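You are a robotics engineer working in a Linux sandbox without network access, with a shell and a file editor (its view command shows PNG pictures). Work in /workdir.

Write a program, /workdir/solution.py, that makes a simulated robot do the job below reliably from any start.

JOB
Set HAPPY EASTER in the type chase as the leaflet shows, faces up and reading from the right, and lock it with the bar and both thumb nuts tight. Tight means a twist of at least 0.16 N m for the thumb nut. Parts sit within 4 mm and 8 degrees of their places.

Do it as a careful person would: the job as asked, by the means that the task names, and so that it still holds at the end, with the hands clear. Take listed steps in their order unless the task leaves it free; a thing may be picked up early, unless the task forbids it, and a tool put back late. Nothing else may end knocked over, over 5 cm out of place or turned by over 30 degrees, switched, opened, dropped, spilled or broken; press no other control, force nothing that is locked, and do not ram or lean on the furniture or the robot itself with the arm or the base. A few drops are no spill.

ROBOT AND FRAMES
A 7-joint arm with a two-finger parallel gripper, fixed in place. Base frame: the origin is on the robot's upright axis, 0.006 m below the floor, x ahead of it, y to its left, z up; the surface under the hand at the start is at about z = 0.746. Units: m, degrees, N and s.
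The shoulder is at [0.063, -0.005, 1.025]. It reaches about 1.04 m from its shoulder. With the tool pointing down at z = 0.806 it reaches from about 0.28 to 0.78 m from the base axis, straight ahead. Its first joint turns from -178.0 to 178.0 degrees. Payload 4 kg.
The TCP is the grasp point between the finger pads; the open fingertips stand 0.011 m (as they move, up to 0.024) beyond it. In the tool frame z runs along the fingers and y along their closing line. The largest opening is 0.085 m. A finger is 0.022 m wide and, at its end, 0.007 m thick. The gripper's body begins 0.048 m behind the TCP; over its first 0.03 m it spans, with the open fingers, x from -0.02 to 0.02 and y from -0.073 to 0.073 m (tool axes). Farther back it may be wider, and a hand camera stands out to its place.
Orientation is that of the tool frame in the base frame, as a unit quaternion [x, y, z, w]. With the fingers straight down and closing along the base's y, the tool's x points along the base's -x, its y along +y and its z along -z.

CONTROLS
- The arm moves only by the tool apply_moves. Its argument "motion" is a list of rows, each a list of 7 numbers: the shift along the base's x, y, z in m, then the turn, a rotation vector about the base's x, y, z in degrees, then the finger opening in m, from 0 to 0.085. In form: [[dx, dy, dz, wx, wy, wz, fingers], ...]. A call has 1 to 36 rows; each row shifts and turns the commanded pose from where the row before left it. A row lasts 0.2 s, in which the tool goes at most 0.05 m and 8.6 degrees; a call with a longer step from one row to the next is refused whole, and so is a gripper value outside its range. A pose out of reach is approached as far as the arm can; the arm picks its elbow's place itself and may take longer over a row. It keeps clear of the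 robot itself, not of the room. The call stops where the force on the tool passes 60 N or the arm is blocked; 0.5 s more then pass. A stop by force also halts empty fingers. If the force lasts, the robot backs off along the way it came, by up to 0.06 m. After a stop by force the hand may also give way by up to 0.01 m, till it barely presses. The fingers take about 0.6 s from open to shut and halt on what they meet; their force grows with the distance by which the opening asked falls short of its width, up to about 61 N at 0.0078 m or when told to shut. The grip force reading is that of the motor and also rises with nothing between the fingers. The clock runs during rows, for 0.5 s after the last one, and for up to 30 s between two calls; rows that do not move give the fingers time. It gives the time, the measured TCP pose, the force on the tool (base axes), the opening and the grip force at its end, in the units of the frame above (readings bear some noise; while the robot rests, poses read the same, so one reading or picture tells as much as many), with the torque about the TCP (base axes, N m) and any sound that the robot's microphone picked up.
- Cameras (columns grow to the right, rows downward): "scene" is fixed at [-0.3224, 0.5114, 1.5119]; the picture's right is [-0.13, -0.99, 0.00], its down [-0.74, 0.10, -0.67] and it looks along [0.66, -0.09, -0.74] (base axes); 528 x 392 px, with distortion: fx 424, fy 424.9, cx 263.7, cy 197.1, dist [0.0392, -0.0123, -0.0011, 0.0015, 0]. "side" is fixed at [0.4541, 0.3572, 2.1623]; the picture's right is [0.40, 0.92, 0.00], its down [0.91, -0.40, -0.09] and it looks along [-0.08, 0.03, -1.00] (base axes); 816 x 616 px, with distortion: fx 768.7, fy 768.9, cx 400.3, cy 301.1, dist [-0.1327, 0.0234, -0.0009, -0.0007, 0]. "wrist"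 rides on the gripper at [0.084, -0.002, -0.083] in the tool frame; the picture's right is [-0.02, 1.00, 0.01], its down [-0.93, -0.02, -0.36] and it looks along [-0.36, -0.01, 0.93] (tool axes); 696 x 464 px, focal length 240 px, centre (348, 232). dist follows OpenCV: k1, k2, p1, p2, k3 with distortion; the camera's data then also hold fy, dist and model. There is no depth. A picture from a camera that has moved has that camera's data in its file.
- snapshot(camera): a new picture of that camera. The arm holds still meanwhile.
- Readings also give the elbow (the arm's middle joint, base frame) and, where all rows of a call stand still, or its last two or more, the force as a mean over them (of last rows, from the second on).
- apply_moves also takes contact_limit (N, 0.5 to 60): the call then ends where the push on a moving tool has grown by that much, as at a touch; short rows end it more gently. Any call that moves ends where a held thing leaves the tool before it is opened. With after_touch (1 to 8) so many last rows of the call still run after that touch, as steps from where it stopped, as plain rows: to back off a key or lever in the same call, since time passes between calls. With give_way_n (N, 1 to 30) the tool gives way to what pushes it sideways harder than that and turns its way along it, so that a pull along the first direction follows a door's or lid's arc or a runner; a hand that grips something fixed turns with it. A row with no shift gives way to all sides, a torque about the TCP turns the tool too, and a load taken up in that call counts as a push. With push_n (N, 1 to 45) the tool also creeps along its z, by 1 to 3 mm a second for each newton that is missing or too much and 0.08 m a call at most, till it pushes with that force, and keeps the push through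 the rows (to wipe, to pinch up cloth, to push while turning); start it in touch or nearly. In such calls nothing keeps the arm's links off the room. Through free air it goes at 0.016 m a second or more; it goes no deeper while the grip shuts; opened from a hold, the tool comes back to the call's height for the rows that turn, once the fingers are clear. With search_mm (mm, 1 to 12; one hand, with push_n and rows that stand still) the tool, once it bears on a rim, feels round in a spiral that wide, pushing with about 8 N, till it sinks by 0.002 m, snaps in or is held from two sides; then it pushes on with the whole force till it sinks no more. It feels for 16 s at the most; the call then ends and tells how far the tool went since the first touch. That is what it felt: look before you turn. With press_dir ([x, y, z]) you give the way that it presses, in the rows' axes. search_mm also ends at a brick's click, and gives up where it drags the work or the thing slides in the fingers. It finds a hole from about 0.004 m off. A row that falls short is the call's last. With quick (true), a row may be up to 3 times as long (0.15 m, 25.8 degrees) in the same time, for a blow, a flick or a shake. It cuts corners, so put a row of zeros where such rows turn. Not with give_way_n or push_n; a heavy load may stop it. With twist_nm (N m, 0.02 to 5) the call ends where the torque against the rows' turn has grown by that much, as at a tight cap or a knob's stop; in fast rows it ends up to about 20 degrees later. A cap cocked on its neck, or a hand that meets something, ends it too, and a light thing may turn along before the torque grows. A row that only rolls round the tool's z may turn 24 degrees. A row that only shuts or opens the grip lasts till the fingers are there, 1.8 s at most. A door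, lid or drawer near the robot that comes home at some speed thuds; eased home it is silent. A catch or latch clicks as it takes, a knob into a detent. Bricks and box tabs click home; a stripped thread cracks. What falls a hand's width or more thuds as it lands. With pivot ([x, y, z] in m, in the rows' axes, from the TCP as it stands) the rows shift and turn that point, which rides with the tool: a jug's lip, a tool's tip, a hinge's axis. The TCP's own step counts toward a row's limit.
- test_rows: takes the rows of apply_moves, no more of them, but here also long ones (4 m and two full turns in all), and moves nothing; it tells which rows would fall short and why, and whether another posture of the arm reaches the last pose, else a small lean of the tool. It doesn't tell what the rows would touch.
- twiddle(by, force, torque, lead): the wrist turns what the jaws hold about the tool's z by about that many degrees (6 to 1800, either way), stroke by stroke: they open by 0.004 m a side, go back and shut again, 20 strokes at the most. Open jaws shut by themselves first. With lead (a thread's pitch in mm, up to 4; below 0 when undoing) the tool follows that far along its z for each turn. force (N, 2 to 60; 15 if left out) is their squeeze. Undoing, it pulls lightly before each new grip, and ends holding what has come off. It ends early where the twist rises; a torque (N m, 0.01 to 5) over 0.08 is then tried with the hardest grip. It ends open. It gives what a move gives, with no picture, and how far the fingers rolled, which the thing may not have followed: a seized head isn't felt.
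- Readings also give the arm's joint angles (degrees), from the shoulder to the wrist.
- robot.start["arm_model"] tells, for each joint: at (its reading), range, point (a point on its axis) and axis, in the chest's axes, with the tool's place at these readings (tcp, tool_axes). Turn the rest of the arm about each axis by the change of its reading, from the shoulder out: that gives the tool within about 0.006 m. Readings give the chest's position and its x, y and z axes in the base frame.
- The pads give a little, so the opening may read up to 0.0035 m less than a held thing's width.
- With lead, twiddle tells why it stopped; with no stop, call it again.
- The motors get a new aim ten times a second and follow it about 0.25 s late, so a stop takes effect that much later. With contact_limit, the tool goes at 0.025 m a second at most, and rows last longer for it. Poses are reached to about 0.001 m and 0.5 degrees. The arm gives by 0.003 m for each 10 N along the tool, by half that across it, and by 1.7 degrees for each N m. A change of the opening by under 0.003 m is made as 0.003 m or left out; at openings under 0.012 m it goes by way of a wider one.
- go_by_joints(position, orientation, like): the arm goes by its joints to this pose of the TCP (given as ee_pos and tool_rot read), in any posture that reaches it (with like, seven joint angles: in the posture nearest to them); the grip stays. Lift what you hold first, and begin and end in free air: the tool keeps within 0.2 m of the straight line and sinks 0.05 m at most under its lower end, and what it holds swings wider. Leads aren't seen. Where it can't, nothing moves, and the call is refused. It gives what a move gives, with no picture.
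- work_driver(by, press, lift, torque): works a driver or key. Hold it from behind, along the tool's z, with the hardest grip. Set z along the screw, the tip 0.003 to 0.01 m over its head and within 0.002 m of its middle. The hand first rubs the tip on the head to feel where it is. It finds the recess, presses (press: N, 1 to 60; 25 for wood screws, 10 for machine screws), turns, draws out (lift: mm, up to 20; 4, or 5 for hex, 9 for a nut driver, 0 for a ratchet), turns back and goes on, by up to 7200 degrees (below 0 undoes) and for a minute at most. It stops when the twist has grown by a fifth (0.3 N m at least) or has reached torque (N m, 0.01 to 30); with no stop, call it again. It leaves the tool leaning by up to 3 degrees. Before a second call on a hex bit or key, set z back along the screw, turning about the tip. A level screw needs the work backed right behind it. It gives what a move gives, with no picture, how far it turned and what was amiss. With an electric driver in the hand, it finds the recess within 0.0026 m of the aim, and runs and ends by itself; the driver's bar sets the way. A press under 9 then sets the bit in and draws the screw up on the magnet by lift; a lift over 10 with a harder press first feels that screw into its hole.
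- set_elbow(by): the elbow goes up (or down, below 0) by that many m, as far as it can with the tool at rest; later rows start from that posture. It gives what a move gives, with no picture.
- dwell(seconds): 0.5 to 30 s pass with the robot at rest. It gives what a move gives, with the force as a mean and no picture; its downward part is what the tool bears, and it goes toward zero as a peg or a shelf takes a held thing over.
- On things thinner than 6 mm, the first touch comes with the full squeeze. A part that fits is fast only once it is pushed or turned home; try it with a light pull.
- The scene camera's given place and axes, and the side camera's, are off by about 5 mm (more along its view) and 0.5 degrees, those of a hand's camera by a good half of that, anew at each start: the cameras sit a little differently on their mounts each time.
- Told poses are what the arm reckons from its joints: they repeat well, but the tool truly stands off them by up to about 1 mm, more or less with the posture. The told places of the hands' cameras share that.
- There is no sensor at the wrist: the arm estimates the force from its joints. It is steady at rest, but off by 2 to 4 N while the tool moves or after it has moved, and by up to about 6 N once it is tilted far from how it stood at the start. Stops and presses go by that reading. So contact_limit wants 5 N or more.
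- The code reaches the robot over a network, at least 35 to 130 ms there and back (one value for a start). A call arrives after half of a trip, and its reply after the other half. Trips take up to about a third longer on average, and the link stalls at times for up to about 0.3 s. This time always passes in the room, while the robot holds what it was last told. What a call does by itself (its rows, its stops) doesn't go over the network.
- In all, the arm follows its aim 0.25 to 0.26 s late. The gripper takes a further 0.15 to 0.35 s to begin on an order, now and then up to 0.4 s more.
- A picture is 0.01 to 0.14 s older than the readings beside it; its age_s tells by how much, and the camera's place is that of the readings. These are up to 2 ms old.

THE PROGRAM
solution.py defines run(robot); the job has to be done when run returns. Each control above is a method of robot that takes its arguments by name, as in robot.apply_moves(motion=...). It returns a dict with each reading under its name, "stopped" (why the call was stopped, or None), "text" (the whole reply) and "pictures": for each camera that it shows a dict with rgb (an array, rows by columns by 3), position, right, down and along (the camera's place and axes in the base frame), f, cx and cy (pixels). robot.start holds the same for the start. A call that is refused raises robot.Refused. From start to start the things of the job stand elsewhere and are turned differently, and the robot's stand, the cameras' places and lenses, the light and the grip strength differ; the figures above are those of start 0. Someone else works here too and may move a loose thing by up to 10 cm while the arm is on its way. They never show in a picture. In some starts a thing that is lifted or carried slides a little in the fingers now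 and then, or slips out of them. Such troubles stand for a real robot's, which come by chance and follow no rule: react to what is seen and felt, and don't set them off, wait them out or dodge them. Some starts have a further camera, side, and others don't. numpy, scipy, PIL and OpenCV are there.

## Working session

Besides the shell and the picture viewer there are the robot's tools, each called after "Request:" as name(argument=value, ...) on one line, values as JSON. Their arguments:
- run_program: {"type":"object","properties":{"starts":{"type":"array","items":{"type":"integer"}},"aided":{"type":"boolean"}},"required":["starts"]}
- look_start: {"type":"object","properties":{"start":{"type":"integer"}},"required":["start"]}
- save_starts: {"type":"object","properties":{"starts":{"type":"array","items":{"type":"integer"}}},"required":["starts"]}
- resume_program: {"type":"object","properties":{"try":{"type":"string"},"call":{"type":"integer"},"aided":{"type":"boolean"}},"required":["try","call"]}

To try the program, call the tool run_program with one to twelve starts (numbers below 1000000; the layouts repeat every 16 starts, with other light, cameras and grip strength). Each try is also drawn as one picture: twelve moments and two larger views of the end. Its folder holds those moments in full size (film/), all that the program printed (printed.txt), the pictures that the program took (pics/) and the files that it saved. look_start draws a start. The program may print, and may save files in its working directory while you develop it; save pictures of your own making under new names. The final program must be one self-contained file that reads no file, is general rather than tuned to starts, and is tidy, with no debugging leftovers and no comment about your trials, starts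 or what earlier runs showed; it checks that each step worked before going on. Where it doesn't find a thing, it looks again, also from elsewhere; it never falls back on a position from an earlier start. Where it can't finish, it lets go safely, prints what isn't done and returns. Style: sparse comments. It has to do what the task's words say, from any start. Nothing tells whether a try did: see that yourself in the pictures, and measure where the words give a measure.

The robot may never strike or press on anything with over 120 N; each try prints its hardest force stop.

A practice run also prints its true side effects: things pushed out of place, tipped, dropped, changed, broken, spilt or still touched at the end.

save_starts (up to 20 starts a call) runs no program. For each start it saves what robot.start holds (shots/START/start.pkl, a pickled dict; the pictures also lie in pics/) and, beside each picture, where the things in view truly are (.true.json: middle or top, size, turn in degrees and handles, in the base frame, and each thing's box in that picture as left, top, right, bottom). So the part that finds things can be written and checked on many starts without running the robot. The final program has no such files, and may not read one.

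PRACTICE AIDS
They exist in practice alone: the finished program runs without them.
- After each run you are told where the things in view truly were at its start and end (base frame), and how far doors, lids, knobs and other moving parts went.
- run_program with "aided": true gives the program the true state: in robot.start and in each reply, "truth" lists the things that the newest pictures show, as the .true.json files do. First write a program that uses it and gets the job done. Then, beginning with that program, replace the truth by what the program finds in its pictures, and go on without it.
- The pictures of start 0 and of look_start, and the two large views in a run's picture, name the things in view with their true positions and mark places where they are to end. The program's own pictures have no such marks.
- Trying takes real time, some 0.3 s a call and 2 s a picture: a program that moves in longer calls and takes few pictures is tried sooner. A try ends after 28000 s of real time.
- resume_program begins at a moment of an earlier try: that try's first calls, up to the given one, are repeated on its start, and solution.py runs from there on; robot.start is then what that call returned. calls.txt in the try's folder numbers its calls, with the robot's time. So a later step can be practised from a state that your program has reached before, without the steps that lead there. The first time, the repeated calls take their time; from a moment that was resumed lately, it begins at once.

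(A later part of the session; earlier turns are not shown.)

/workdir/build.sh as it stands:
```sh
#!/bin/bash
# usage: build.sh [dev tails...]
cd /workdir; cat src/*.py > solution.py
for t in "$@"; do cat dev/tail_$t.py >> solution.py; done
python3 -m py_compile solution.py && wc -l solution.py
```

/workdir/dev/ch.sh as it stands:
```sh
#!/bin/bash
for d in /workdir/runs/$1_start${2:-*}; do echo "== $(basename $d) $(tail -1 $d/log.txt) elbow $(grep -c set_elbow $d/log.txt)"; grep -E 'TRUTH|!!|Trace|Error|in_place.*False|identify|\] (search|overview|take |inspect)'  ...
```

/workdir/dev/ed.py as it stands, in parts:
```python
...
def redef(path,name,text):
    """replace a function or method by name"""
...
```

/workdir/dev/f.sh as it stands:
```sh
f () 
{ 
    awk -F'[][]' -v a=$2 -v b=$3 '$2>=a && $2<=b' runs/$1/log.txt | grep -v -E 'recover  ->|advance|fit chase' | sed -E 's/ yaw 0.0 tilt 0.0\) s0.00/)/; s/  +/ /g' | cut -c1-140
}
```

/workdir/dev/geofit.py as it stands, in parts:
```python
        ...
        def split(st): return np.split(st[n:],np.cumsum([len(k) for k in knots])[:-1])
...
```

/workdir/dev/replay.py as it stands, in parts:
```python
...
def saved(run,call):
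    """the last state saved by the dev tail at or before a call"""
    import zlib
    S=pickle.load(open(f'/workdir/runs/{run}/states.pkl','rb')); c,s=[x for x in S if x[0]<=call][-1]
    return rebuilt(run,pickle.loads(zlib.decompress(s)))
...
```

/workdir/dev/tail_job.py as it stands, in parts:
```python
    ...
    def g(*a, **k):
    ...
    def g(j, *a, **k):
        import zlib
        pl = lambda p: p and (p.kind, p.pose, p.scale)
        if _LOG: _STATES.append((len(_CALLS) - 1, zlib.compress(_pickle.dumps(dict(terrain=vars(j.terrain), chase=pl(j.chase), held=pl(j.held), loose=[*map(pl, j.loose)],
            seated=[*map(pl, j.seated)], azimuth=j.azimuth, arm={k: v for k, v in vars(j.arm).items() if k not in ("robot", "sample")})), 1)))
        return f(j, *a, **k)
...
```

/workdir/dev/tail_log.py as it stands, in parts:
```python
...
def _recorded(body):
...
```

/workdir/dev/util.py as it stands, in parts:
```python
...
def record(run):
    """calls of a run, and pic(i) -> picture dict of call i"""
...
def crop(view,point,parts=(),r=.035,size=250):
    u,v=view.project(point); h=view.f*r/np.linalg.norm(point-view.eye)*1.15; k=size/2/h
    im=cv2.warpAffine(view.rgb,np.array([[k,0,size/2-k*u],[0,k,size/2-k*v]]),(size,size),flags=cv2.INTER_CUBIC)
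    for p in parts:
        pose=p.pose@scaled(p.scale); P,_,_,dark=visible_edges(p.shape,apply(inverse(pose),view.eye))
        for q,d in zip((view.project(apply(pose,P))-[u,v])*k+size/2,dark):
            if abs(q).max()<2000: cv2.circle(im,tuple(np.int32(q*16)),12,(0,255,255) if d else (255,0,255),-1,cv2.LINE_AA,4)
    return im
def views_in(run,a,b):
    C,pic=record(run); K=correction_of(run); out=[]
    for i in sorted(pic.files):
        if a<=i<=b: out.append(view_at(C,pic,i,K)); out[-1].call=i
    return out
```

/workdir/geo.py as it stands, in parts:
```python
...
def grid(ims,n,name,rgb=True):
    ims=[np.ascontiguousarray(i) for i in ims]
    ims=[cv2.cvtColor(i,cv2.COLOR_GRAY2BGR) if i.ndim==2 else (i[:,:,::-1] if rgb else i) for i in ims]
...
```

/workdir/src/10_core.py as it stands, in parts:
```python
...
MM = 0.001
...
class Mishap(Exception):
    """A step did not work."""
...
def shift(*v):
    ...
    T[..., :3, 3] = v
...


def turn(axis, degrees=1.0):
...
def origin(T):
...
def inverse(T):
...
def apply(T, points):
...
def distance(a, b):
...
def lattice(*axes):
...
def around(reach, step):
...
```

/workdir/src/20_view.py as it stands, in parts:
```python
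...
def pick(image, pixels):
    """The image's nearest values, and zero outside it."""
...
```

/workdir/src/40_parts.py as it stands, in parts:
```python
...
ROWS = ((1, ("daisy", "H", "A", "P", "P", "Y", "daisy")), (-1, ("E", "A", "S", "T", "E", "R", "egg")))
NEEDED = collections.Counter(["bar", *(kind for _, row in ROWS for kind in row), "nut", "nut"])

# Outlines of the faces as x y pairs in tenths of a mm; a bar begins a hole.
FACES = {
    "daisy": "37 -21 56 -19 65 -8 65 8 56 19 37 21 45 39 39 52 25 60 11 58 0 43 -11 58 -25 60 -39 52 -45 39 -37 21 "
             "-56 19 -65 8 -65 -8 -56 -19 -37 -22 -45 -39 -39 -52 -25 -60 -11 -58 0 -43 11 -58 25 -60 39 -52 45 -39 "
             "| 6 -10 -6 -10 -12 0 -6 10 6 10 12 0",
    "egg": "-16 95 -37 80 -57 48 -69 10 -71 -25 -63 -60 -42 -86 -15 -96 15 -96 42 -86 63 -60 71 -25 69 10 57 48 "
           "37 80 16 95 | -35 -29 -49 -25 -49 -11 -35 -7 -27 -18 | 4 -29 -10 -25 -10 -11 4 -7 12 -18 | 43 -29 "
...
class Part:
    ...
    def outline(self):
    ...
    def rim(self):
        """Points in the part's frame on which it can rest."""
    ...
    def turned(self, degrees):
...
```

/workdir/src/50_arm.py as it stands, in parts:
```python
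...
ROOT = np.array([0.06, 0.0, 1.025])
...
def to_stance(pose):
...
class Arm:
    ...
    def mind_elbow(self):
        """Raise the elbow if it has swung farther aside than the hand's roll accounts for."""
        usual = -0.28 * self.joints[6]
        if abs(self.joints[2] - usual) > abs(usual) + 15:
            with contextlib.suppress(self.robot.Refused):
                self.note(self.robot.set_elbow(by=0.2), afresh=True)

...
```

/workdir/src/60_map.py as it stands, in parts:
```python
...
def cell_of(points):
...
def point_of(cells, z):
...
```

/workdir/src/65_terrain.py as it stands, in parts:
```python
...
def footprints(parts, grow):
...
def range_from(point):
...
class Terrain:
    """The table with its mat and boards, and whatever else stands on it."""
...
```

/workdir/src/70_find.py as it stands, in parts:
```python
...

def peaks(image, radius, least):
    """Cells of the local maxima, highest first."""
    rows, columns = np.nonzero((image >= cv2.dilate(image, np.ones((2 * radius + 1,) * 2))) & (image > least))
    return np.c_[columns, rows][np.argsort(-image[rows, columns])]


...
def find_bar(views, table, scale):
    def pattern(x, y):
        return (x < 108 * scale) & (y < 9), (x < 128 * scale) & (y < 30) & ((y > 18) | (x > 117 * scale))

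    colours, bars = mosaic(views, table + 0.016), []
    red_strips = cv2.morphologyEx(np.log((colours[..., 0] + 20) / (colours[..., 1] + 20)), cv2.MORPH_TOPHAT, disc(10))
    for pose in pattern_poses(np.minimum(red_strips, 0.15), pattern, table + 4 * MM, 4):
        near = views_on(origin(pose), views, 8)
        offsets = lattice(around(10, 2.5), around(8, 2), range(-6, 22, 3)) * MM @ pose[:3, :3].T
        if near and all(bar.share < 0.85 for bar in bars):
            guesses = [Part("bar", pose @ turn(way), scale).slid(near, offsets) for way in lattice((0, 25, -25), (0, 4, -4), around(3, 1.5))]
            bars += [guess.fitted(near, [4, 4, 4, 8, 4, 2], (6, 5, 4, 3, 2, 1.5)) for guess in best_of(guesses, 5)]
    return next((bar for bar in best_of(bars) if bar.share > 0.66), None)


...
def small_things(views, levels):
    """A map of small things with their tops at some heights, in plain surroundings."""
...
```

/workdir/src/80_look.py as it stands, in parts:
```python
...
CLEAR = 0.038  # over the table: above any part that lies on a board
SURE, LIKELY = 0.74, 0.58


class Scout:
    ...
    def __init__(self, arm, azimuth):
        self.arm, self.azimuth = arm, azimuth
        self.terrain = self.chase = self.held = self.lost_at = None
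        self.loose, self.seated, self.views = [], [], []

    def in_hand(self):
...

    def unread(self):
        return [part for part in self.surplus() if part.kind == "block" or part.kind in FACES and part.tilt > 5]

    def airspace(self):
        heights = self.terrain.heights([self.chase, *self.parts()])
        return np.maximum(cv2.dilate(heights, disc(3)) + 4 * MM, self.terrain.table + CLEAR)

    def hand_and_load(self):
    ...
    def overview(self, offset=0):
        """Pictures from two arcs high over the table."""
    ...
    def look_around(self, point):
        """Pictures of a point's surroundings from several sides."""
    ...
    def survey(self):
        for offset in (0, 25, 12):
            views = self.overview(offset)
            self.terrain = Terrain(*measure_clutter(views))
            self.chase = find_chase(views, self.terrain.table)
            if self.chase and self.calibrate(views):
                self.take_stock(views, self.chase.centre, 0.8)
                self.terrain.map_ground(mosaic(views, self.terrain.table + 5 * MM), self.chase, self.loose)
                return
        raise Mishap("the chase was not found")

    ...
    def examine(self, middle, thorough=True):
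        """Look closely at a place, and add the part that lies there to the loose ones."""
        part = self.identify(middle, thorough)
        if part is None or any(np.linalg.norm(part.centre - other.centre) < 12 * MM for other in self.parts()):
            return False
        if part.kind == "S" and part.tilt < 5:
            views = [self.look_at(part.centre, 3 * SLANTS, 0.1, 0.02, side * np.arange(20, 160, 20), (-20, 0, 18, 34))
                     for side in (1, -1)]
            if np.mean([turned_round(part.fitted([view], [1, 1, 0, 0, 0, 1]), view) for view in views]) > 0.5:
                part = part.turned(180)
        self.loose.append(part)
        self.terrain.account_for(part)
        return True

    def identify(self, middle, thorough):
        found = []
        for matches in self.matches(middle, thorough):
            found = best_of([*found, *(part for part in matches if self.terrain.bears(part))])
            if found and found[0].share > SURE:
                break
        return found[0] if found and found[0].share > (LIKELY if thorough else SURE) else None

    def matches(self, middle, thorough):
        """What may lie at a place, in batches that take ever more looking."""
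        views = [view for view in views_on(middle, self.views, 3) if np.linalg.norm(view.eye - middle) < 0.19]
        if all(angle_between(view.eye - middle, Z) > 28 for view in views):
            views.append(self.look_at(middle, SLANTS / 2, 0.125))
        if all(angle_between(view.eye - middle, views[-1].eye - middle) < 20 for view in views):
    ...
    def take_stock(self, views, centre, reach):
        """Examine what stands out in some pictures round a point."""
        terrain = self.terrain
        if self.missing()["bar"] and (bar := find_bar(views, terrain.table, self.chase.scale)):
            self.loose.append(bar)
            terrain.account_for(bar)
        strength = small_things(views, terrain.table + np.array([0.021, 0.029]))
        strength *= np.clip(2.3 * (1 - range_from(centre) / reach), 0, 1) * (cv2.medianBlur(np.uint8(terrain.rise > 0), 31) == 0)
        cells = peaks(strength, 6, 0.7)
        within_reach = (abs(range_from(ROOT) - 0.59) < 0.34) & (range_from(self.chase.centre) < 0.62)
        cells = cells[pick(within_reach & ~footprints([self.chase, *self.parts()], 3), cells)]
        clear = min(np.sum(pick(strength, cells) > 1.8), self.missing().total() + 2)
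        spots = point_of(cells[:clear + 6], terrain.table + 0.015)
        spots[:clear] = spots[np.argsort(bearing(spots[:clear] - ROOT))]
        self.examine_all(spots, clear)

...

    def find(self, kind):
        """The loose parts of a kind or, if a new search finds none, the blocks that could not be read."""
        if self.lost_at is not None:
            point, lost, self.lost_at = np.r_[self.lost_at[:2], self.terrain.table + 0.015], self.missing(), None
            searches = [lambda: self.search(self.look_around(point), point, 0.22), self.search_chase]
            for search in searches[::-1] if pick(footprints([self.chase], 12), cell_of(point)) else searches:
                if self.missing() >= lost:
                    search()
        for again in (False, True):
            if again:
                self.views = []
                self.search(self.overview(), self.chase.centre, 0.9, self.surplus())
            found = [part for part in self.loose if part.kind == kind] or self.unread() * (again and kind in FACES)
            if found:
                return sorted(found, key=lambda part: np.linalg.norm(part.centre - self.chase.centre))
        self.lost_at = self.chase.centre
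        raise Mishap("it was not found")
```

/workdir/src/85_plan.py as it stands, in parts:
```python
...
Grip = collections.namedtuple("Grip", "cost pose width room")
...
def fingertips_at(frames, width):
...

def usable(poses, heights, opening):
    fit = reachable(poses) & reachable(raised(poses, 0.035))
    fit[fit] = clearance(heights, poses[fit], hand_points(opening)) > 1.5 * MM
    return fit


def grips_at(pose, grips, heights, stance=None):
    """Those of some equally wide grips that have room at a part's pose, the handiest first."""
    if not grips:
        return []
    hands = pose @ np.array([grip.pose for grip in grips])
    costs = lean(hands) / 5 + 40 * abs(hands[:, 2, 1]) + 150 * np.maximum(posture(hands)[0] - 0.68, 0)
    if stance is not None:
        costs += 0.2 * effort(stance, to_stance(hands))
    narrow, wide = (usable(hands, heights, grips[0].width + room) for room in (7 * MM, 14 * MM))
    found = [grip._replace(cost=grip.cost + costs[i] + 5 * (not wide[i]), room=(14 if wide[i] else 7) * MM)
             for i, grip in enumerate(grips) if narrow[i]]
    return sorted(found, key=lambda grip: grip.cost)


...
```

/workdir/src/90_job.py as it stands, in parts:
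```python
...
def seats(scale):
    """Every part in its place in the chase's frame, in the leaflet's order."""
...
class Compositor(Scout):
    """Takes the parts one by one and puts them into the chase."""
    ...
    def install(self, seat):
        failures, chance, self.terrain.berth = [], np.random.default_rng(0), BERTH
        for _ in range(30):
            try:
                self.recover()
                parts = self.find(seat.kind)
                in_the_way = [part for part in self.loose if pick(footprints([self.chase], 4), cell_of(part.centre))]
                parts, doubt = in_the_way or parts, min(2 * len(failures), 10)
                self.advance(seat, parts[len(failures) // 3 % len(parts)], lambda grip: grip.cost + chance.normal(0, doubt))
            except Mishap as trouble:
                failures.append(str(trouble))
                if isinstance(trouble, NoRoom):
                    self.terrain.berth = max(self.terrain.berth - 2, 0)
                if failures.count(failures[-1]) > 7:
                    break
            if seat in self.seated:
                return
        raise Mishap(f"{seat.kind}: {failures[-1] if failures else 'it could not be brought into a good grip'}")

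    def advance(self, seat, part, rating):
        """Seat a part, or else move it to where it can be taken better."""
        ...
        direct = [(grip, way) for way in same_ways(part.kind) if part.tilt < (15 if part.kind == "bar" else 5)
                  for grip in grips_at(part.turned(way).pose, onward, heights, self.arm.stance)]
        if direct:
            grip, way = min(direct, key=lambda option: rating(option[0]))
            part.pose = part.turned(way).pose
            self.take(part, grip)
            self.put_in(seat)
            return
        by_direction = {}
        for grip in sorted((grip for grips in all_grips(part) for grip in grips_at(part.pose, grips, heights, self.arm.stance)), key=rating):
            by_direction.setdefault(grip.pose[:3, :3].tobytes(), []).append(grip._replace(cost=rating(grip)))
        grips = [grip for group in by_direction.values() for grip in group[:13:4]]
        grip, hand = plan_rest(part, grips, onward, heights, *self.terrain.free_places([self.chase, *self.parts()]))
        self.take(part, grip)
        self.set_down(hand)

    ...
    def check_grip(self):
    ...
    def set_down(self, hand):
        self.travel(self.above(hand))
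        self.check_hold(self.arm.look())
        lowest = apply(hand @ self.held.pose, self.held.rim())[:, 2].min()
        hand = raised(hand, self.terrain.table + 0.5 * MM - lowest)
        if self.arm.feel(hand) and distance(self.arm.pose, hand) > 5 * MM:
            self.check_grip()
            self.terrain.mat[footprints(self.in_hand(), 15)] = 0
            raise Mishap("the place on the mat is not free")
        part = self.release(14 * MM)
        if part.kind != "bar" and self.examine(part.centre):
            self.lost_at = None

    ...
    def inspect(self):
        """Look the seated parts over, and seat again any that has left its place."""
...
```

```bash
cd /workdir && dev/ch.sh 024 | cut -c1-1100
```

```text
== 024_start17 [644] real 1122.316 cpu 423.441 elbow 11

[130] bar [15. -2. 19.] take search take take search_chase 
[184] daisy [-7. 23. 12.] daisy(49) s0.92 - take daisy(0) s0.97 take take search_chase 
[251] H [ 23. -68. 6.] H(90) s0.83 - take H(90) s0.86 take H(0) s0.92 take take search_chase 
[344] A [-51. -24. 16.] block(42) s0.69 - - search - - take block(180) s0.96 take take search_chase 
[442] P [-43. 42. 21.] - P(0) s0.92 - take take search_chase 
[493] P [-22. 21. 14.] block(44) s0.90 - - - search - overview search - nut(101) s0.67 block(180) s0.98 - - - - P(90) s0.82 [644] !! advance P P(90) s0.82 there is no way to take [644] !! advance P P(90) s0.82 there is no way to take [644] !! advance P P(90) s0.82 there is no way to take [644] !! advance P P(90) s0.82 there is no way to take [644] !! advance P P(90) s0.82 there is no way to take [644] !! advance P P(90) s0.82 there is no way to take [644] !! advance P P(90) s0.82 there is no way to take [644] !! advance P P(90) s0.82 there is no way to take [644] !! install P P: there is no way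 to take 
== 024_start19 [474] real 737.187 cpu 201.494 elbow 10

[160] bar [-18. 3. 18.] take [162] !! take search_chase take take search_chase 
[206] daisy [ 7. 26. 17.] daisy(55) s0.87 - - take [215] !! take search_chase daisy(57) s0.89 - take daisy(0) s0.96 take take search_chase 
[280] H [37. 90. 4.] B(90) s0.74 - search - - overview search - nut(0) s0.88 B(90) s0.76 B(0) s0.86 - - - - - - take [419] !! take [423] !! set_down [ 65 493 768 -145 -35 -24] the place on the mat is not free [428] !! set_down [ 42 568 768 -62 20 -39] the place on the mat is not free [433] !! set_down [ 59 631 768 -59 22 -38] the place on the mat is not free [438] !! set_down [ 38 494 768 61 21 39] the place on the mat is not free [444] !! set_down [ 53 345 768 106 -12 43] the place on the mat is not free [449] !! set_down [ 31 602 768 88 1 45] the place on the mat is not free [454] !! set_down [ 69 372 768 110 -15 42] the place on the mat is not free [459] !! set_down [ 43 338 768 -83 5 -44] the place on the mat is not free [459] !! install H H: the place on the mat is not free [464] !! set_down [ 64 558 768 -84 4 -44] the place on the mat is not free [469] !! set_down [ 56 413 768 83 5 45] the place on the mat is not free [474] !! set_down [ 48 609 768 -48 29 -34] the place on the mat is not free 
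```

```bash
cd /workdir && . dev/f.sh; f 024_start19 405 428; grep -E 'TRUTH' runs/024_start1[79]/log.txt | cut -c1-220 | sed -E "s/.*log.txt://; s/'name.*'yaw'//; s/, 'foot.*//"; grep -A1 set_elbow runs/024_start19/log.txt | head -4 | cut -c1-150; cat dev/pic.py dev/ident.py
```

```text
[407] !! look_at [416 653 758] there is no place to look from
[409] identify [406 654 755] False -> None 
[413] identify [534 456 755] False -> None 
[413] take_stock [370 375 758] 0.9 -> None ({'H': 1}, ['N', 'B', 'B'])
[413] take B(447.4 306.5 751.7 yaw 28.5 tilt 90.0) s0.76 grip(c13 w24 r14 lean60) t=764
[415] fit B ok s0.71 0.68 [ 0. -0. -0. -0. 0. 0.]
[419] held B s0.50 [ 5. -0.1 -4.2 -0. -1.1 0. ] w23.7
[419] !! take B(447.4 306.5 751.7 yaw 28.5 tilt 90.0) s0.76 grip(c13 w24 r14 lean60) it slid in the fingers
[420] held B s0.57 [ 0.1 -0. -0.1 -0. -0.4 -0. ] w23.7
[420] set_down [ 65 493 768 -145 -35 -24] t=778
[422] held B s0.57 [-0.1 0.1 -0.3 0. -1. 0. ] w23.7
[423] apply_moves ['contact_limit'] row 14: touch [-1.9, 1.4, 3.5] 
[423] !! set_down [ 65 493 768 -145 -35 -24] the place on the mat is not free
[425] held B s0.57 [ 0.1 -0.1 -0.1 -0. -0.3 -0. ] w23.7
[425] set_down [ 42 568 768 -62 20 -39] t=790
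[427] held B s0.59 [-0.2 -0. -0. 0. -0.3 -0. ] w23.7
[428] apply_moves ['contact_limit'] row 14: touch [-2.7, -1.5, 1.6] 
[428] !! set_down [ 42 568 768 -62 20 -39] the place on the mat is not free
[130] TRUTH bar [15. -2. 19.] {: 61.0, 'tilt': 21
[184] TRUTH daisy [-7. 23. 12.] {: 149.0, 'tilt': 49
[251] TRUTH H [ 23. -68.   6.] {: 152.0, 'tilt': 90
[344] TRUTH A [-51. -24.  16.] {: -140.0, 'tilt': 137
[442] TRUTH P [-43.  42.  21.] {: -119.0, 'tilt': 0
[493] TRUTH P [-22.  21.  14.] {: -28.0, 'tilt': 90
[160] TRUTH bar [-18.   3.  18.] {: -104.0, 'tilt': 7
[206] TRUTH daisy [ 7. 26. 17.] {: 96.0, 'tilt': 55
[280] TRUTH H [37. 90.  4.] {: -94.0, 'tilt': 90
[48]    set_elbow ['by'] None [-0.4, -0.3, 1.2] 
[51]    set_elbow ['by'] None [-1.1, 2.6, 0.8] 
[60]    set_elbow ['by'] None [0.6, 2.0, 1.1] 
[66]   calibrate  -> True (array([ 2.14,  2.38,  4.26, -0.04, -0.  , -0.22]), 'chase(370.4 374.9 746.1 yaw -103.2 tilt 0.0) s0.00', np.float64(0.98667
from dev.util import *
C,pic=record(sys.argv[1]); ims=[]
for a in sys.argv[2:]:
    i=max(k for k in pic.files if k<=int(a)); im=pic(i)['rgb']; cv2.putText(im,str(i),(5,455),0,.7,(255,255,0),2); ims.append(im)
grid(ims,min(2,len(ims)),'/workdir/v/a.jpg')
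"""python3 -m dev.ident RUN call... : redo an identify on the recorded views"""
from dev.replay import *
import re
def cases(run):
    L=open(f'/workdir/runs/{run}/log.txt').read().split('\n'); prev=0; out={}
    for l in L:
        m=re.match(r'\[(\d+)\]\s+identify \[(.*?)\] (\w+) -> (.*)',l)
        if m: out[int(m[1])+sum(int(k)==int(m[1]) for k in out)/10]=(prev,np.array(m[2].split(),float)*MM,m[3]=='True',m[4])
        m=re.match(r'\[(\d+)\]',l)
        if m and '!!' not in l: prev=int(m[1])
    cal=[l for l in L if 'calibrate' in l and 'True' in l][0]
    z=float(re.search(r'chase\(\S+ \S+ (\S+)',cal)[1]); sc=float(re.findall(r'[\d.]+',cal)[-1])
    return out,(z-PLATE)*MM,sc
def redo(run,call,cs=None):
    cs,table,sc=cs or cases(run); prev,mid,th,was=cs[call]
    V=views_in(run,prev-8,call); new=[v for v in V if v.call>prev]
    j=Scout(None,0); j.terrain=Terrain(table,None); j.chase=Part('chase',np.eye(4),sc); j.views=[v for v in V if v.call<=prev and v.opening>.07]
    def look_at(*a,**k):
        if not new: raise Mishap('no more')
        j.views.append(new.pop(0)); return j.views[-1]
    j.look_at=look_at
    try: p=j.identify(mid,th)
    except Mishap: p=None
    return p,mid,[v for v in j.views+new if v.sees(mid)][-6:],was,sc,table
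if __name__=='__main__':
    ims=[]; run=None
    for a in sys.argv[1:]:
        if 'start' in a: run=a; continue
        p,mid,V,was,sc,table=redo(run,float(a))
        print(a,'was',was,'now',p and (p.kind,np.round(origin(p.pose)/MM,1),round(float(p.tilt)),round(float(p.share),2),np.round(p.scale/sc,3)),'table',round(table/MM,1))
        ims+=[crop(v,p.centre if p else mid,[p] if p else [],.022,190) for v in V]+[np.zeros((190,190,3),np.uint8)]*(6-len(V))
    grid(ims,6,'v/a.jpg')
```

```bash
cd /workdir && cat > /tmp/t.py <<'E'
import sys; sys.path.insert(0,'/workdir')
from dev.replay import *
run='024_start19'
F,K=pickle.load(open(f'runs/{run}/fits.pkl','rb')); ims=[]
for c,parts,calls,spread,axes in F:
    if c in (415,419,422,427):
        v=views_in(run,calls[0],calls[0])[0]; p=Part(*parts[0])
        ims+=[crop(v,p.centre,[],.03,240),crop(v,p.centre,[p],.03,240)]
grid(ims,4,'v/a.jpg')
C,pic=record(run)
for i in (415,419,422,427):
    t=[t for t in C[i][2].get('truth',[]) if 'letter h' in t['name']]; v=views_in(run,i,i)[0]
    p=[Part(*f[1][0]) for f in F if f[0]==i][0]
    for t in t: print(i,np.round(apply(inverse(v.hand),np.array(t['centre']))/MM,1),np.round(apply(inverse(v.hand),p.centre)/MM,1),t.get('tilt'),p.tilt,t['foot_top_z'],p.outline()[:,2].min())
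for i in (422,423,427,428): print(i,[c[2]['ee_pos'] for c in C[:i+1] if 'ee_pos' in c[2]][-1])
E
python3 /tmp/t.py
```

```text
415 [14.   0.8 57.1] [13.   0.4 55.7] 90 89.99999997137849 [0.74, 0.76] 0.7428887547876891
419 [-4.4  0.3 25.2] [-5.1 -0.  24.1] 90 90.11505174688244 [0.777, 0.798] 0.7804267425695748
422 [-4.2  0.1 25.1] [ 0.2 -0.1 20. ] 16 18.001566923025003 [0.773, 0.8] 0.7800524896094443
427 [-3.7 -0.1 25.8] [ 0.2 -0.2 19.9] 15 18.154965655392996 [0.773, 0.801] 0.7802650968029762
422 [0.2676, 0.4471, 0.8081]
423 [0.2682, 0.4477, 0.7754]
427 [0.4764, 0.3863, 0.8079]
428 [0.4761, 0.3875, 0.7748]
```

View /workdir/v/a.jpg

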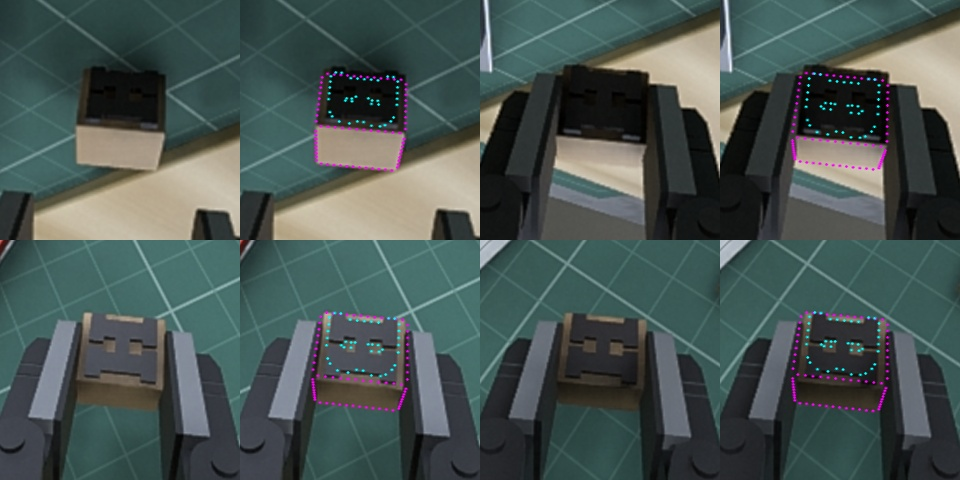

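```bash
cd /workdir && grep -E 'identify.*(nut|block)\(|take_stock' runs/024_start1[79]/log.txt | sed -E 's/.*start//; s/.log.txt//; s/  +/ /g' | cut -c1-150; python3 - <<'E'
import pickle,numpy as np
C=pickle.load(open('/workdir/runs/024_start19/calls.pkl','rb'))
for i,c in enumerate(C):
    if c[0]=='set_elbow':
        p=[x[2] for x in C[:i] if 'joint angles' in x[2]][-1]
        print(i,np.int32(p['joint angles'])[[2,6]],np.int32(c[2]['joint angles'])[[2,6]],p['elbow'][2],c[2]['elbow'][2],round(c[2]['time_s']-p['time_s'],1),np.round((np.array(c[2]['ee_pos'])-p['ee_pos'])*1000,1))
E
```

```text
17:[74] identify [588 226 764] True -> nut(590.0 228.0 757.7 yaw 1.8 tilt 0.0) s0.93 
17:[78] identify [430 174 764] True -> nut(430.8 173.0 750.1 yaw 0.2 tilt 0.0) s0.88 
17:[110] take_stock [326 437 767] 0.8 -> None ({}, ['N', 'B'])
17:[130] take_stock [326 437 767] 0.1 -> None ({}, ['N', 'B'])
17:[151] take_stock [222 480 764] 0.22 -> None ({}, ['N', 'B'])
17:[356] identify [326 494 768] True -> block(326.2 498.3 765.0 yaw 39.7 tilt 42.9) s0.69 
17:[385] take_stock [356 480 764] 0.22 -> None ({'A': 1}, ['N', 'B', 'block'])
17:[409] identify [223 480 762] True -> block(222.4 480.1 772.7 yaw -89.6 tilt 180.0) s0.96 
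17:[505] identify [362 444 769] True -> block(349.6 447.7 763.3 yaw 62.5 tilt 44.9) s0.90 
17:[543] take_stock [357 444 764] 0.22 -> None ({'A': 1, 'P': 1}, ['N', 'B', 'block', 'block'])
17:[608] identify [884 368 764] True -> nut(889.2 359.1 764.9 yaw -101.7 tilt 101.9) s0.67 
17:[620] identify [222 480 764] True -> block(222.6 480.2 772.7 yaw -89.6 tilt 180.0) s0.98 
17:[638] take_stock [326 437 767] 0.9 -> None ({'A': 1, 'P': 1}, ['N', 'B', 'block'])
19:[72] identify [544 102 755] True -> nut(545.2 101.1 747.8 yaw 0.7 tilt 0.0) s0.88 
19:[139] take_stock [370 375 757] 0.8 -> None ({'nut': 1}, ['N', 'B'])
19:[160] take_stock [370 375 758] 0.1 -> None ({'nut': 1}, ['N', 'B'])
19:[172] take_stock [370 375 758] 0.1 -> None ({'nut': 1}, ['N', 'B'])
19:[310] take_stock [382 343 755] 0.22 -> None ({'H': 1, 'nut': 1}, ['N', 'B', 'B'])
19:[370] identify [304 122 755] True -> nut(301.7 121.4 740.4 yaw -0.9 tilt 0.0) s0.88 
19:[413] take_stock [370 375 758] 0.9 -> None ({'H': 1}, ['N', 'B', 'B'])
48 [-41 -11] [-14  -3] 1.4311 1.436 18.8 [ 1.1 -0.5  0.2]
51 [-28   3] [-19   9] 1.37 1.3769 1.3 [ 0.3 -0.3 -0.1]
60 [-20   9] [-12  14] 1.3409 1.3471 1.4 [0.1 0.2 0.1]
133 [-29  19] [-11  30] 1.182 1.1971 2.0 [-0.1 -0.3  0.7]
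357 [-39 -10] [-16  -3] 1.4309 1.436 4.7 [0.  0.2 0. ]
366 [-34 -22] [-11 -15] 1.1621 1.177 11.8 [-0.1  0.5 -0.3]
379 [-23  -4] [-17  -1] 1.2498 1.2557 1.5 [0.1 0.2 0.3]
382 [-26  -1] [-18   5] 1.377 1.3818 1.6 [ 0.1  0.1 -0.1]
387 [-20 -16] [-12 -10] 1.3381 1.3431 1.4 [0.  0.1 0. ]
441 [-70  49] [-15 141] 1.142 1.3061 5.1 [0.  0.2 0.1]
```

```bash
cd /workdir && . dev/f.sh; f 024_start19 66 139 | grep -E 'identify|!!' | sed -E 's/identify //; s/\(.*\)//' | tr '\n' ';'; cat > /tmp/t.py <<'E'
import sys; sys.path.insert(0,'/workdir')
from dev.replay import *
run='024_start19'; j=saved(run,66); V=views_in(run,3,47); t=j.terrain; p=np.array([.3017,.1214,.75])
s=small_things(V,t.table+np.array([.021,.029])); w=np.clip(2.3*(1-range_from(j.chase.centre)/.8),0,1)*(cv2.medianBlur(np.uint8(t.rise>0),31)==0)
cells=peaks(s*w,6,.7); cells=cells[~pick(footprints([j.chase],3),cells)]
print(len(V),[(int(np.linalg.norm(point_of(c,0)[:2]-p[:2])/MM),round(float(pick(s*w,c)),1)) for c in cells[:34]], pick(s,cell_of(p)),pick(w,cell_of(p)))
u,v=np.int32(cell_of(p)); r=70
grid([cm(V,t.table+.021,p),hm(j,t.table+t.rise,p),cv2.resize(np.dstack([np.uint8(np.clip(s*60,0,255))]*3)[v-r:v+r,u-r:u+r][::-1],(380,380))],3,'v/a.jpg')
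E
python3 /tmp/t.py
```

```text
[70] [492 26 755] True -> T s0.90 ;[70] [506 86 755] True -> Y s0.92 ;[72] [544 102 755] True -> nut s0.88 ;[84] [360 98 755] True -> None ;[86] [652 206 755] True -> H s0.91 ;[88] [566 250 755] True -> P s0.92 ;[92] [608 290 755] True -> A s0.89 ;[92] [418 194 755] True -> daisy s0.91 ;[96] [330 576 755] True -> egg s0.92 ;[98] [308 622 755] True -> daisy s0.96 ;[100] [222 494 755] True -> R s0.85 ;[102] [194 434 755] True -> A s0.91 ;[106] [234 714 755] True -> S s0.91 ;[110] [156 402 755] True -> E s0.92 ;[112] [174 552 755] True -> N s0.89 ;[114] [ 84 558 755] True -> B s0.90 ;[116] [ 54 606 755] True -> P s0.89 ;[118] [ -6 522 755] True -> E s0.89 ;[122] [866 226 755] False -> None ;[126] [536 454 755] False -> None ;[130] [856 104 755] False -> None ;[135] [ 86 922 755] False -> None ;[137] [396 670 755] False -> None ;[139] [374 704 755] False -> None ;22 [(487, 5.8), (449, 5.6), (137, 5.6), (62, 5.4), (596, 5.3), (500, 5.2), (455, 5.2), (316, 5.1), (505, 5.1), (330, 4.9), (544, 4.8), (381, 4.8), (243, 4.7), (360, 4.4), (207, 4.3), (349, 4.2), (293, 4.0), (798, 2.8), (212, 2.7), (807, 2.5), (698, 2.3), (797, 2.1), (711, 2.1), (299, 1.9), (772, 1.9), (573, 1.9), (205, 1.8), (741, 1.7), (704, 1.3), (764, 1.3), (946, 1.3), (354, 1.2), (326, 1.2), (728, 1.2)] -1.0224414 1.0
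```

View /workdir/v/a.jpg

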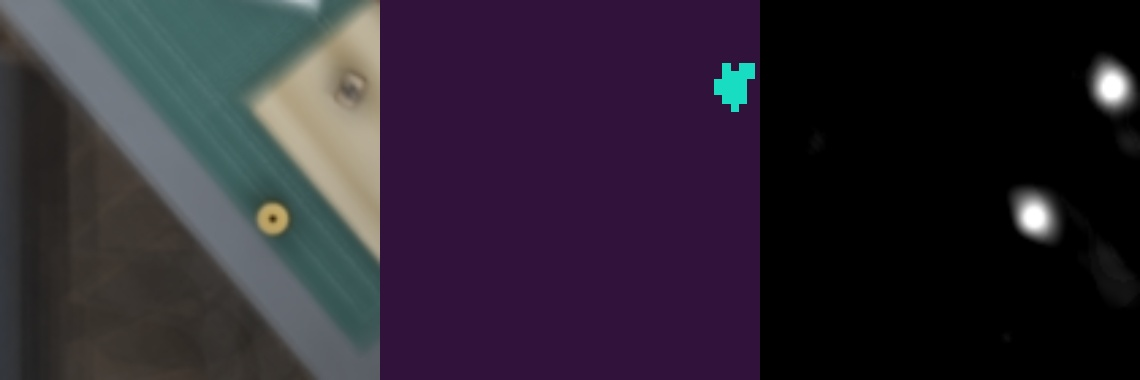

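```bash
cd /workdir && cat > /tmp/e.py <<'E'
import sys; sys.path.insert(0,'/workdir')
from dev.ed import *
redef('80','missing','''
    def counts(self):
        sure = [part for part in self.loose if part.share > SURE]
        return collections.Counter(part.kind for part in sure + self.seated + self.in_hand())

    def missing(self):
        return NEEDED - self.counts()
''')
redef('80','surplus','''
    def doubtful(self):
        """Loose parts that match poorly, or whose kind turns up too often."""
        surplus = self.counts() - EXPECTED
        return [part for part in self.loose if part.share <= SURE or surplus[part.kind]]
''')
redef('80','unread','''
    def unread(self):
        return [part for part in self.doubtful() if part.kind == "block" or part.kind in FACES and part.tilt > 5]

    def on_chase(self):
        return [part for part in self.loose if pick(footprints([self.chase], 4), cell_of(part.centre))]
''')
redef('80','identify','''
    def identify(self, middle, thorough):
        """The best match for what lies at a place; kinds that are accounted for already count a little less."""
        def rating(part):
            return part.share - 0.08 * (part.kind != "block" and not wanted[part.kind])

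        found, wanted = [], EXPECTED - self.counts()
        for matches in self.matches(middle, thorough):
            found = sorted([*found, *filter(self.terrain.bears, matches)], key=rating)[-1:]
            if found and rating(found[0]) > SURE:
                break
        return found[0] if found and found[0].share > (LIKELY if thorough else SURE) else None
''')
redef('80','find','''
    def find(self, kind):
        """What to take next for a kind: whatever fell on the chase, the kind's parts, or else blocks that could not be read.

        Those that have lain unread from the start may be spare ones, so they are taken only when a new search is in vain.
        """
        if self.lost_at is not None:
            point, count, self.lost_at = np.r_[self.lost_at[:2], self.terrain.table + 0.015], len(self.loose), None
            searches = [lambda: self.search(self.look_around(point), point, 0.22), self.search_chase]
            for search in searches[::-1] if pick(footprints([self.chase], 12), cell_of(point)) else searches:
                if len(self.loose) <= count:
                    search()
        for again in (False, True):
            if again:
                self.views = []
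                self.search(self.overview(), self.chase.centre, 0.9, self.doubtful())
            same = [part for part in self.loose if part.kind == kind]
            unread = [part for part in self.unread() if kind in FACES and (again or part.share > SURE and part not in self.stock)]
            found = self.on_chase() or [part for part in same if part.share > SURE] or same * again or unread
            if found:
                return sorted(found, key=lambda part: np.linalg.norm(part.centre - self.chase.centre))
        self.lost_at = self.chase.centre
        raise Mishap("it was not found")
''')
sub('80','''self.loose, self.seated, self.views = [], [], []''','''self.loose, self.stock, self.seated, self.views = [], [], [], []''',
'''self.chase, self.loose)
                return''','''self.chase, self.loose)
                self.stock = list(self.loose)
                return''',
'''                part = part.turned(180)''','''                part.pose = part.turned(180).pose''',
'(abs(range_from(ROOT) - 0.59) < 0.34)','(abs(range_from(ROOT) - 0.575) < 0.355)',
'''SURE, LIKELY = 0.74, 0.58
''','')
sub('70','''
def peaks(image''','''
SURE, LIKELY = 0.74, 0.58  # how well a shape matches the pictures


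def peaks(image''','bar.share > 0.66','bar.share > SURE')
sub('40','''"nut", "nut"])
''','''"nut", "nut"])
EXPECTED = NEEDED + collections.Counter(["B", "N"])  # with the spare letters
''')
sub('90','''                parts = self.find(seat.kind)
                in_the_way = [part for part in self.loose if pick(footprints([self.chase], 4), cell_of(part.centre))]
                parts, doubt = in_the_way or parts, min(2 * len(failures), 10)
''','''                parts, doubt = self.find(seat.kind), min(2 * len(failures), 10)
''','''distance(self.arm.pose, hand) > 5 * MM:
            self.check_grip()''','''distance(self.arm.pose, hand) > 11 * MM:
            self.check_grip()''',
'''        by_direction = {}
        for grip in sorted((grip for grips in all_grips(part) for grip in grips_at(part.pose, grips, heights, self.arm.stance)), key=rating):
            by_direction.setdefault(grip.pose[:3, :3].tobytes(), []).append(grip._replace(cost=rating(grip)))
''','''        by_direction = {}
        for ways in (all_grips, pinches):
            for grip in sorted((grip for grips in ways(part) for grip in grips_at(part.pose, grips, heights, self.arm.stance)), key=rating):
                by_direction.setdefault(grip.pose[:3, :3].tobytes(), []).append(grip._replace(cost=rating(grip)))
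            if by_direction:
                break
''')
sub('85','''def usable(poses''','''def pinches(part):
    """Grips from straight above across the part's edges, for when its faces are out of reach."""
    offsets = lattice(around(12, 3), [0], range(-7, 10, 2)) * MM
    for way in turn(Z, range(0, 360, 10)):
        width = np.ptp(apply(part.pose, part.rim()) @ way[:3, 1])
        poses = inverse(part.pose) @ fingertips_at(shift(part.centre) @ way @ shift(offsets), width)
        yield [Grip((abs(x) + 2 * z + width) / MM, pose, width, 0) for (x, _, z), pose in zip(offsets, poses) if width < 0.06]


def usable(poses''',
'''    narrow, wide = (usable(hands, heights, grips[0].width + room) for room in (7 * MM, 14 * MM))
''','''    shut, narrow, wide = (usable(hands, heights, grips[0].width + room * MM) for room in (0, 7, 14))
''','if narrow[i]]','if shut[i] and narrow[i]]')
E
python3 /tmp/e.py; cat > /tmp/t.py <<'E'
import sys; sys.path.insert(0,'/workdir')
from dev.replay import *
j=saved('024_start17',644); part=j.on_chase()[0]; print(part.kind,np.round(apply(inverse(j.chase.pose),part.centre)/MM))
def take(p,g):
    h=inverse(j.chase.pose)@p.pose@g.pose; print('take',g.cost,g.width,g.room,np.round(origin(h)/MM),h[:3,1],h[:3,2])
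j.take=take; j.set_down=lambda h:print('down',to_stance(h)); t=time.time()
j.advance(seats(j.chase.scale)[5],part,lambda g:g.cost); print(time.time()-t)
E
python3 /tmp/t.py
```

```text
P [-22.  22.  14.]
take 65.26566553238915 0.037067870017668814 0.014 [-29.  16.  46.] [-0.6235  0.7818 -0.    ] [-0. -0. -1.]
down [ 49.8966   0.6192   0.7932 -45.7359 -10.2118 -43.5097]
2.646765947341919
```

```bash
cd /workdir && python3 - <<'E'
import sys; sys.path.insert(0,'/workdir')
from dev.ed import *
sub('85','Grip((abs(x) + 2 * z + width) / MM,','Grip((3 * abs(x) + 10 * z + 5 * width) / MM,')
E
python3 /tmp/t.py; tail -3 runs/024_start17/calls.txt | cut -c1-150; cat > dev/tail_resume.py <<'E'

def _resumed(robot):
    import zlib
    name, call, count = open("/workdir/dev/resume.txt").read().split()
    s = _pickle.loads(zlib.decompress([x for x in _pickle.load(open(f"/workdir/runs/{name}/states.pkl", "rb")) if x[0] <= int(call)][-1][1]))
    robot.start = robot.dwell(seconds=0.5)
    j = Compositor(Arm(robot), s["azimuth"]); j.arm.correction = s["arm"]["correction"]
    j.terrain = Terrain.__new__(Terrain); vars(j.terrain).update(s["terrain"])
    j.chase, j.loose = Part(*s["chase"]), [Part(*p[:3]) for p in s["loose"]]
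    for p in j.loose: p.share = 0.9
    places = seats(j.chase.scale); j.seated, j.stock = places[:len(s["seated"])], list(j.loose)
    try:
        for seat in places[len(j.seated):][:int(count)]: j.install(seat)
        j.inspect(); print("done")
    except Mishap as e: print("Stopped", e)
    finally: _pickle.dump((_FITS, j.arm.correction), open("fits.pkl", "wb")); _pickle.dump(_STATES, open("states.pkl", "wb"))
run = _recorded(_resumed)
E
echo "024_start17 644 1" > dev/resume.txt; ./build.sh log job resume
```

```text
P [-22.  22.  14.]
take 169.98180981936721 0.0318756220425348 0.014 [-22.  22.  38.] [-0.149   0.9888 -0.    ] [-0. -0. -1.]
down [48.3204  0.6076  0.7886 34.043   0.3224  0.3704]
2.4029393196105957
642 1219.1 s snapshot
643 1222.1 s apply_moves
644 1222.1 s snapshot
2077 solution.py
```

Request:
resume_program(try="024_start17", call=643, aided=true)

```text
start 17: the program ran to its end; ended at 1493 s after 139 calls; force stops 0; side effects: none; picture: runs/025_start17/film.png
truly, at the start (base frame, m): type chase middle [0.325, 0.437, 0.763], turned -119.0 degrees; daisy ornament block middle [0.264, 0.644, 0.769], turned -170.0 degrees; letter h block middle [0.36, 0.295, 0.761], turned 125.0 degrees; letter a block middle [0.112, 0.708, 0.769], turned 106.0 degrees; letter p block middle [0.551, 0.16, 0.769], turned -42.0 degrees; letter p block middle [0.337, 0.253, 0.761], turned -162.0 degrees; letter y block middle [0.25, 0.583, 0.761], turned -139.0 degrees; daisy ornament block middle [0.543, 0.453, 0.761], turned 176.0 degrees; letter e block middle [0.273, 0.707, 0.761], turned -94.0 degrees; letter a block middle [0.442, 0.38, 0.761], turned -116.0 degrees; letter s block middle [-0.025, 0.657, 0.769], turned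 23.0 degrees; letter t block middle [0.134, 0.553, 0.769], turned -122.0 degrees; letter e block middle [0.188, 0.72, 0.769], turned 96.0 degrees; letter r block middle [0.529, 0.098, 0.761], turned -72.0 degrees; egg ornament block middle [0.063, 0.526, 0.761], turned 139.0 degrees; lock bar middle [0.585, 0.301, 0.763], turned 124.0 degrees
truly, at the end (base frame, m): type chase middle [0.326, 0.436, 0.763], turned -119.0 degrees; daisy ornament block middle [0.321, 0.376, 0.766], turned 61.0 degrees; letter h block middle [0.329, 0.391, 0.766], turned -119.0 degrees; letter a block middle [0.339, 0.409, 0.766], turned -119.0 degrees; letter p block middle [0.356, 0.441, 0.766], turned -119.0 degrees; letter p block middle [0.348, 0.425, 0.766], turned -119.0 degrees; letter y block middle [0.25, 0.583, 0.761], turned -139.0 degrees; daisy ornament block middle [0.543, 0.453, 0.761], turned 176.0 degrees; letter e block middle [0.273, 0.707, 0.761], turned -94.0 degrees; letter a block middle [0.222, 0.48, 0.761], turned -180.0 degrees; letter s block middle [-0.025, 0.657, 0.769], turned 23.0 degrees; letter t block middle [0.134, 0.553, 0.769], turned -122.0 degrees; letter e block middle [0.188, 0.72, 0.769], turned 96.0 degrees; letter r block middle [0.529, 0.098, 0.761], turned -72.0 degrees; egg ornament block middle [0.063, 0.526, 0.761], turned 139.0 degrees; lock bar middle [0.326, 0.437, 0.76], turned -119.0 degrees
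done
```

```bash
cd /workdir && . dev/f.sh; ls -d runs/025*; f 025_start17 0 300 | head -50
```

```text
runs/025_start17
[1] dwell ['seconds'] None [0.0, 1.7, 0.1] 
[2] install P(-17.8 24.2 0.0) t=1223
[2] take P(350.3 435.9 769.6 yaw -26.9 tilt 90.5) s0.90 grip(c170 w32 r14 lean90) t=1223
[4] fit P ok s0.85 [ 0.1 -0. -0. -0.2 0.1 -0.2]
[6] apply_moves [] row 3: the held thing left the tool [-2.0, 0.6, 1.1] 
[7] !! take P(350.3 435.9 769.6 yaw -26.9 tilt 90.5) s0.90 grip(c170 w32 r14 lean90) the fingers did not close on it
[8] search_chase t=1235
[8] find_chase_again t=1235
[18] fit daisy ok s0.92 0.98 [-0.9 0.4 0.1 0.9 1.7 -0.4]
[18] in_place daisy(56.1 24.2 0.0) -> True 
[18] fit H ok s0.90 0.86 [-0.1 -0.4 -0. 0.6 -0.1 0.2]
[18] in_place H(38.5 24.2 0.0) -> True 
[18] fit A ok s0.93 0.94 [ 0.4 -0.3 0. -0.1 -0.3 0. ]
[18] in_place A(18.6 24.2 0.0) -> True 
[18] fit P ok s0.83 0.91 [-0.7 -0. -0.2 0. 1.7 0.5]
[18] in_place P(-0.1 24.2 0.0) -> True 
[30] identify [362 444 769] True -> block(363.3 441.4 760.9 yaw 68.9 tilt 41.8) s0.90 
[33] set_elbow ['by'] None [1.1, -1.0, -0.1] 
[41] identify [214 340 762] True -> None 
[43] identify [344 528 768] False -> None 
[43] take block(363.3 441.4 760.9 yaw 68.9 tilt 41.8) s0.90 grip(c143 w29 r14 lean42) t=1311
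[45] fit block ok s0.86 [ 0.2 0.1 0. -0.4 -0.1 -0.3]
[48] !! take block(363.3 441.4 760.9 yaw 68.9 tilt 41.8) s0.90 grip(c143 w29 r14 lean42) the fingers did not close on it
[49] search_chase t=1325
[49] find_chase_again t=1325
[50] set_elbow ['by'] None [0.9, -1.4, 0.6] 
[60] fit daisy ok s0.88 0.97 [-0.6 0.4 0. 1.3 1.8 -0.4]
[60] in_place daisy(56.1 24.2 0.0) -> True 
[60] fit H ok s0.91 0.93 [-0.3 -0.3 -0. 0.5 0.1 0. ]
[60] in_place H(38.5 24.2 0.0) -> True 
[60] fit A ok s0.96 0.94 [ 0.1 -0.9 -0.1 0. -1.2 0.1]
[60] in_place A(18.6 24.2 0.0) -> True 
[60] fit P ok s0.86 0.92 [ 0.3 0. 0. -1.1 -0.5 0. ]
[60] in_place P(-0.1 24.2 0.0) -> True 
[65] set_elbow ['by'] None [0.5, -0.7, -0.3] 
[73] identify [216 340 762] True -> None 
[81] !! look_at [437 547 756] there is no place to look from
[83] identify [426 536 762] False -> None 
[85] identify [360 444 768] False -> P(353.3 434.8 766.5 yaw -20.3 tilt 90.0) s0.82 
[85] take P(353.3 434.8 766.5 yaw -20.3 tilt 90.0) s0.82 grip(c14 w18 r14 lean60) t=1403
[87] fit P ok s0.82 0.69 [-0.1 -0.3 0. -0. 0. 0.4]
[91] held P s0.91 [-0.1 -0.1 0. -0. 0.3 -0.1] w17.5
[91] set_down [ 45 616 780 104 -10 40] t=1412
[93] held P s0.99 [-0. -0.2 0. -0. 0.3 -0.1] w17.5
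[100] identify [466 456 764] True -> P(466.5 457.0 749.8 yaw 57.3 tilt 0.0) s0.92 
[100] take P(466.5 457.0 749.8 yaw 57.3 tilt 0.0) s0.92 grip(c3 w18 r14 lean0) t=1430
[102] fit P ok s1.00 0.93 [-0. -0.2 -0. 0. -0. 0. ]
[106] held P s0.72 [-0.9 -0.1 -0.1 -0. 0.2 0. ] w17.5
[106] set_down [ 77 461 776 112 0 0] t=1441
[108] held P s0.80 [ 0.1 0.1 0. -0. 0.2 0. ] w17.5
```

```bash
cd /workdir && python3 - <<'E'
import sys; sys.path.insert(0,'/workdir')
from dev.ed import *
sub('50','abs(usual) + 15','abs(usual) + 25')
E
./build.sh log job chaos
```

```text
2095 solution.py
```

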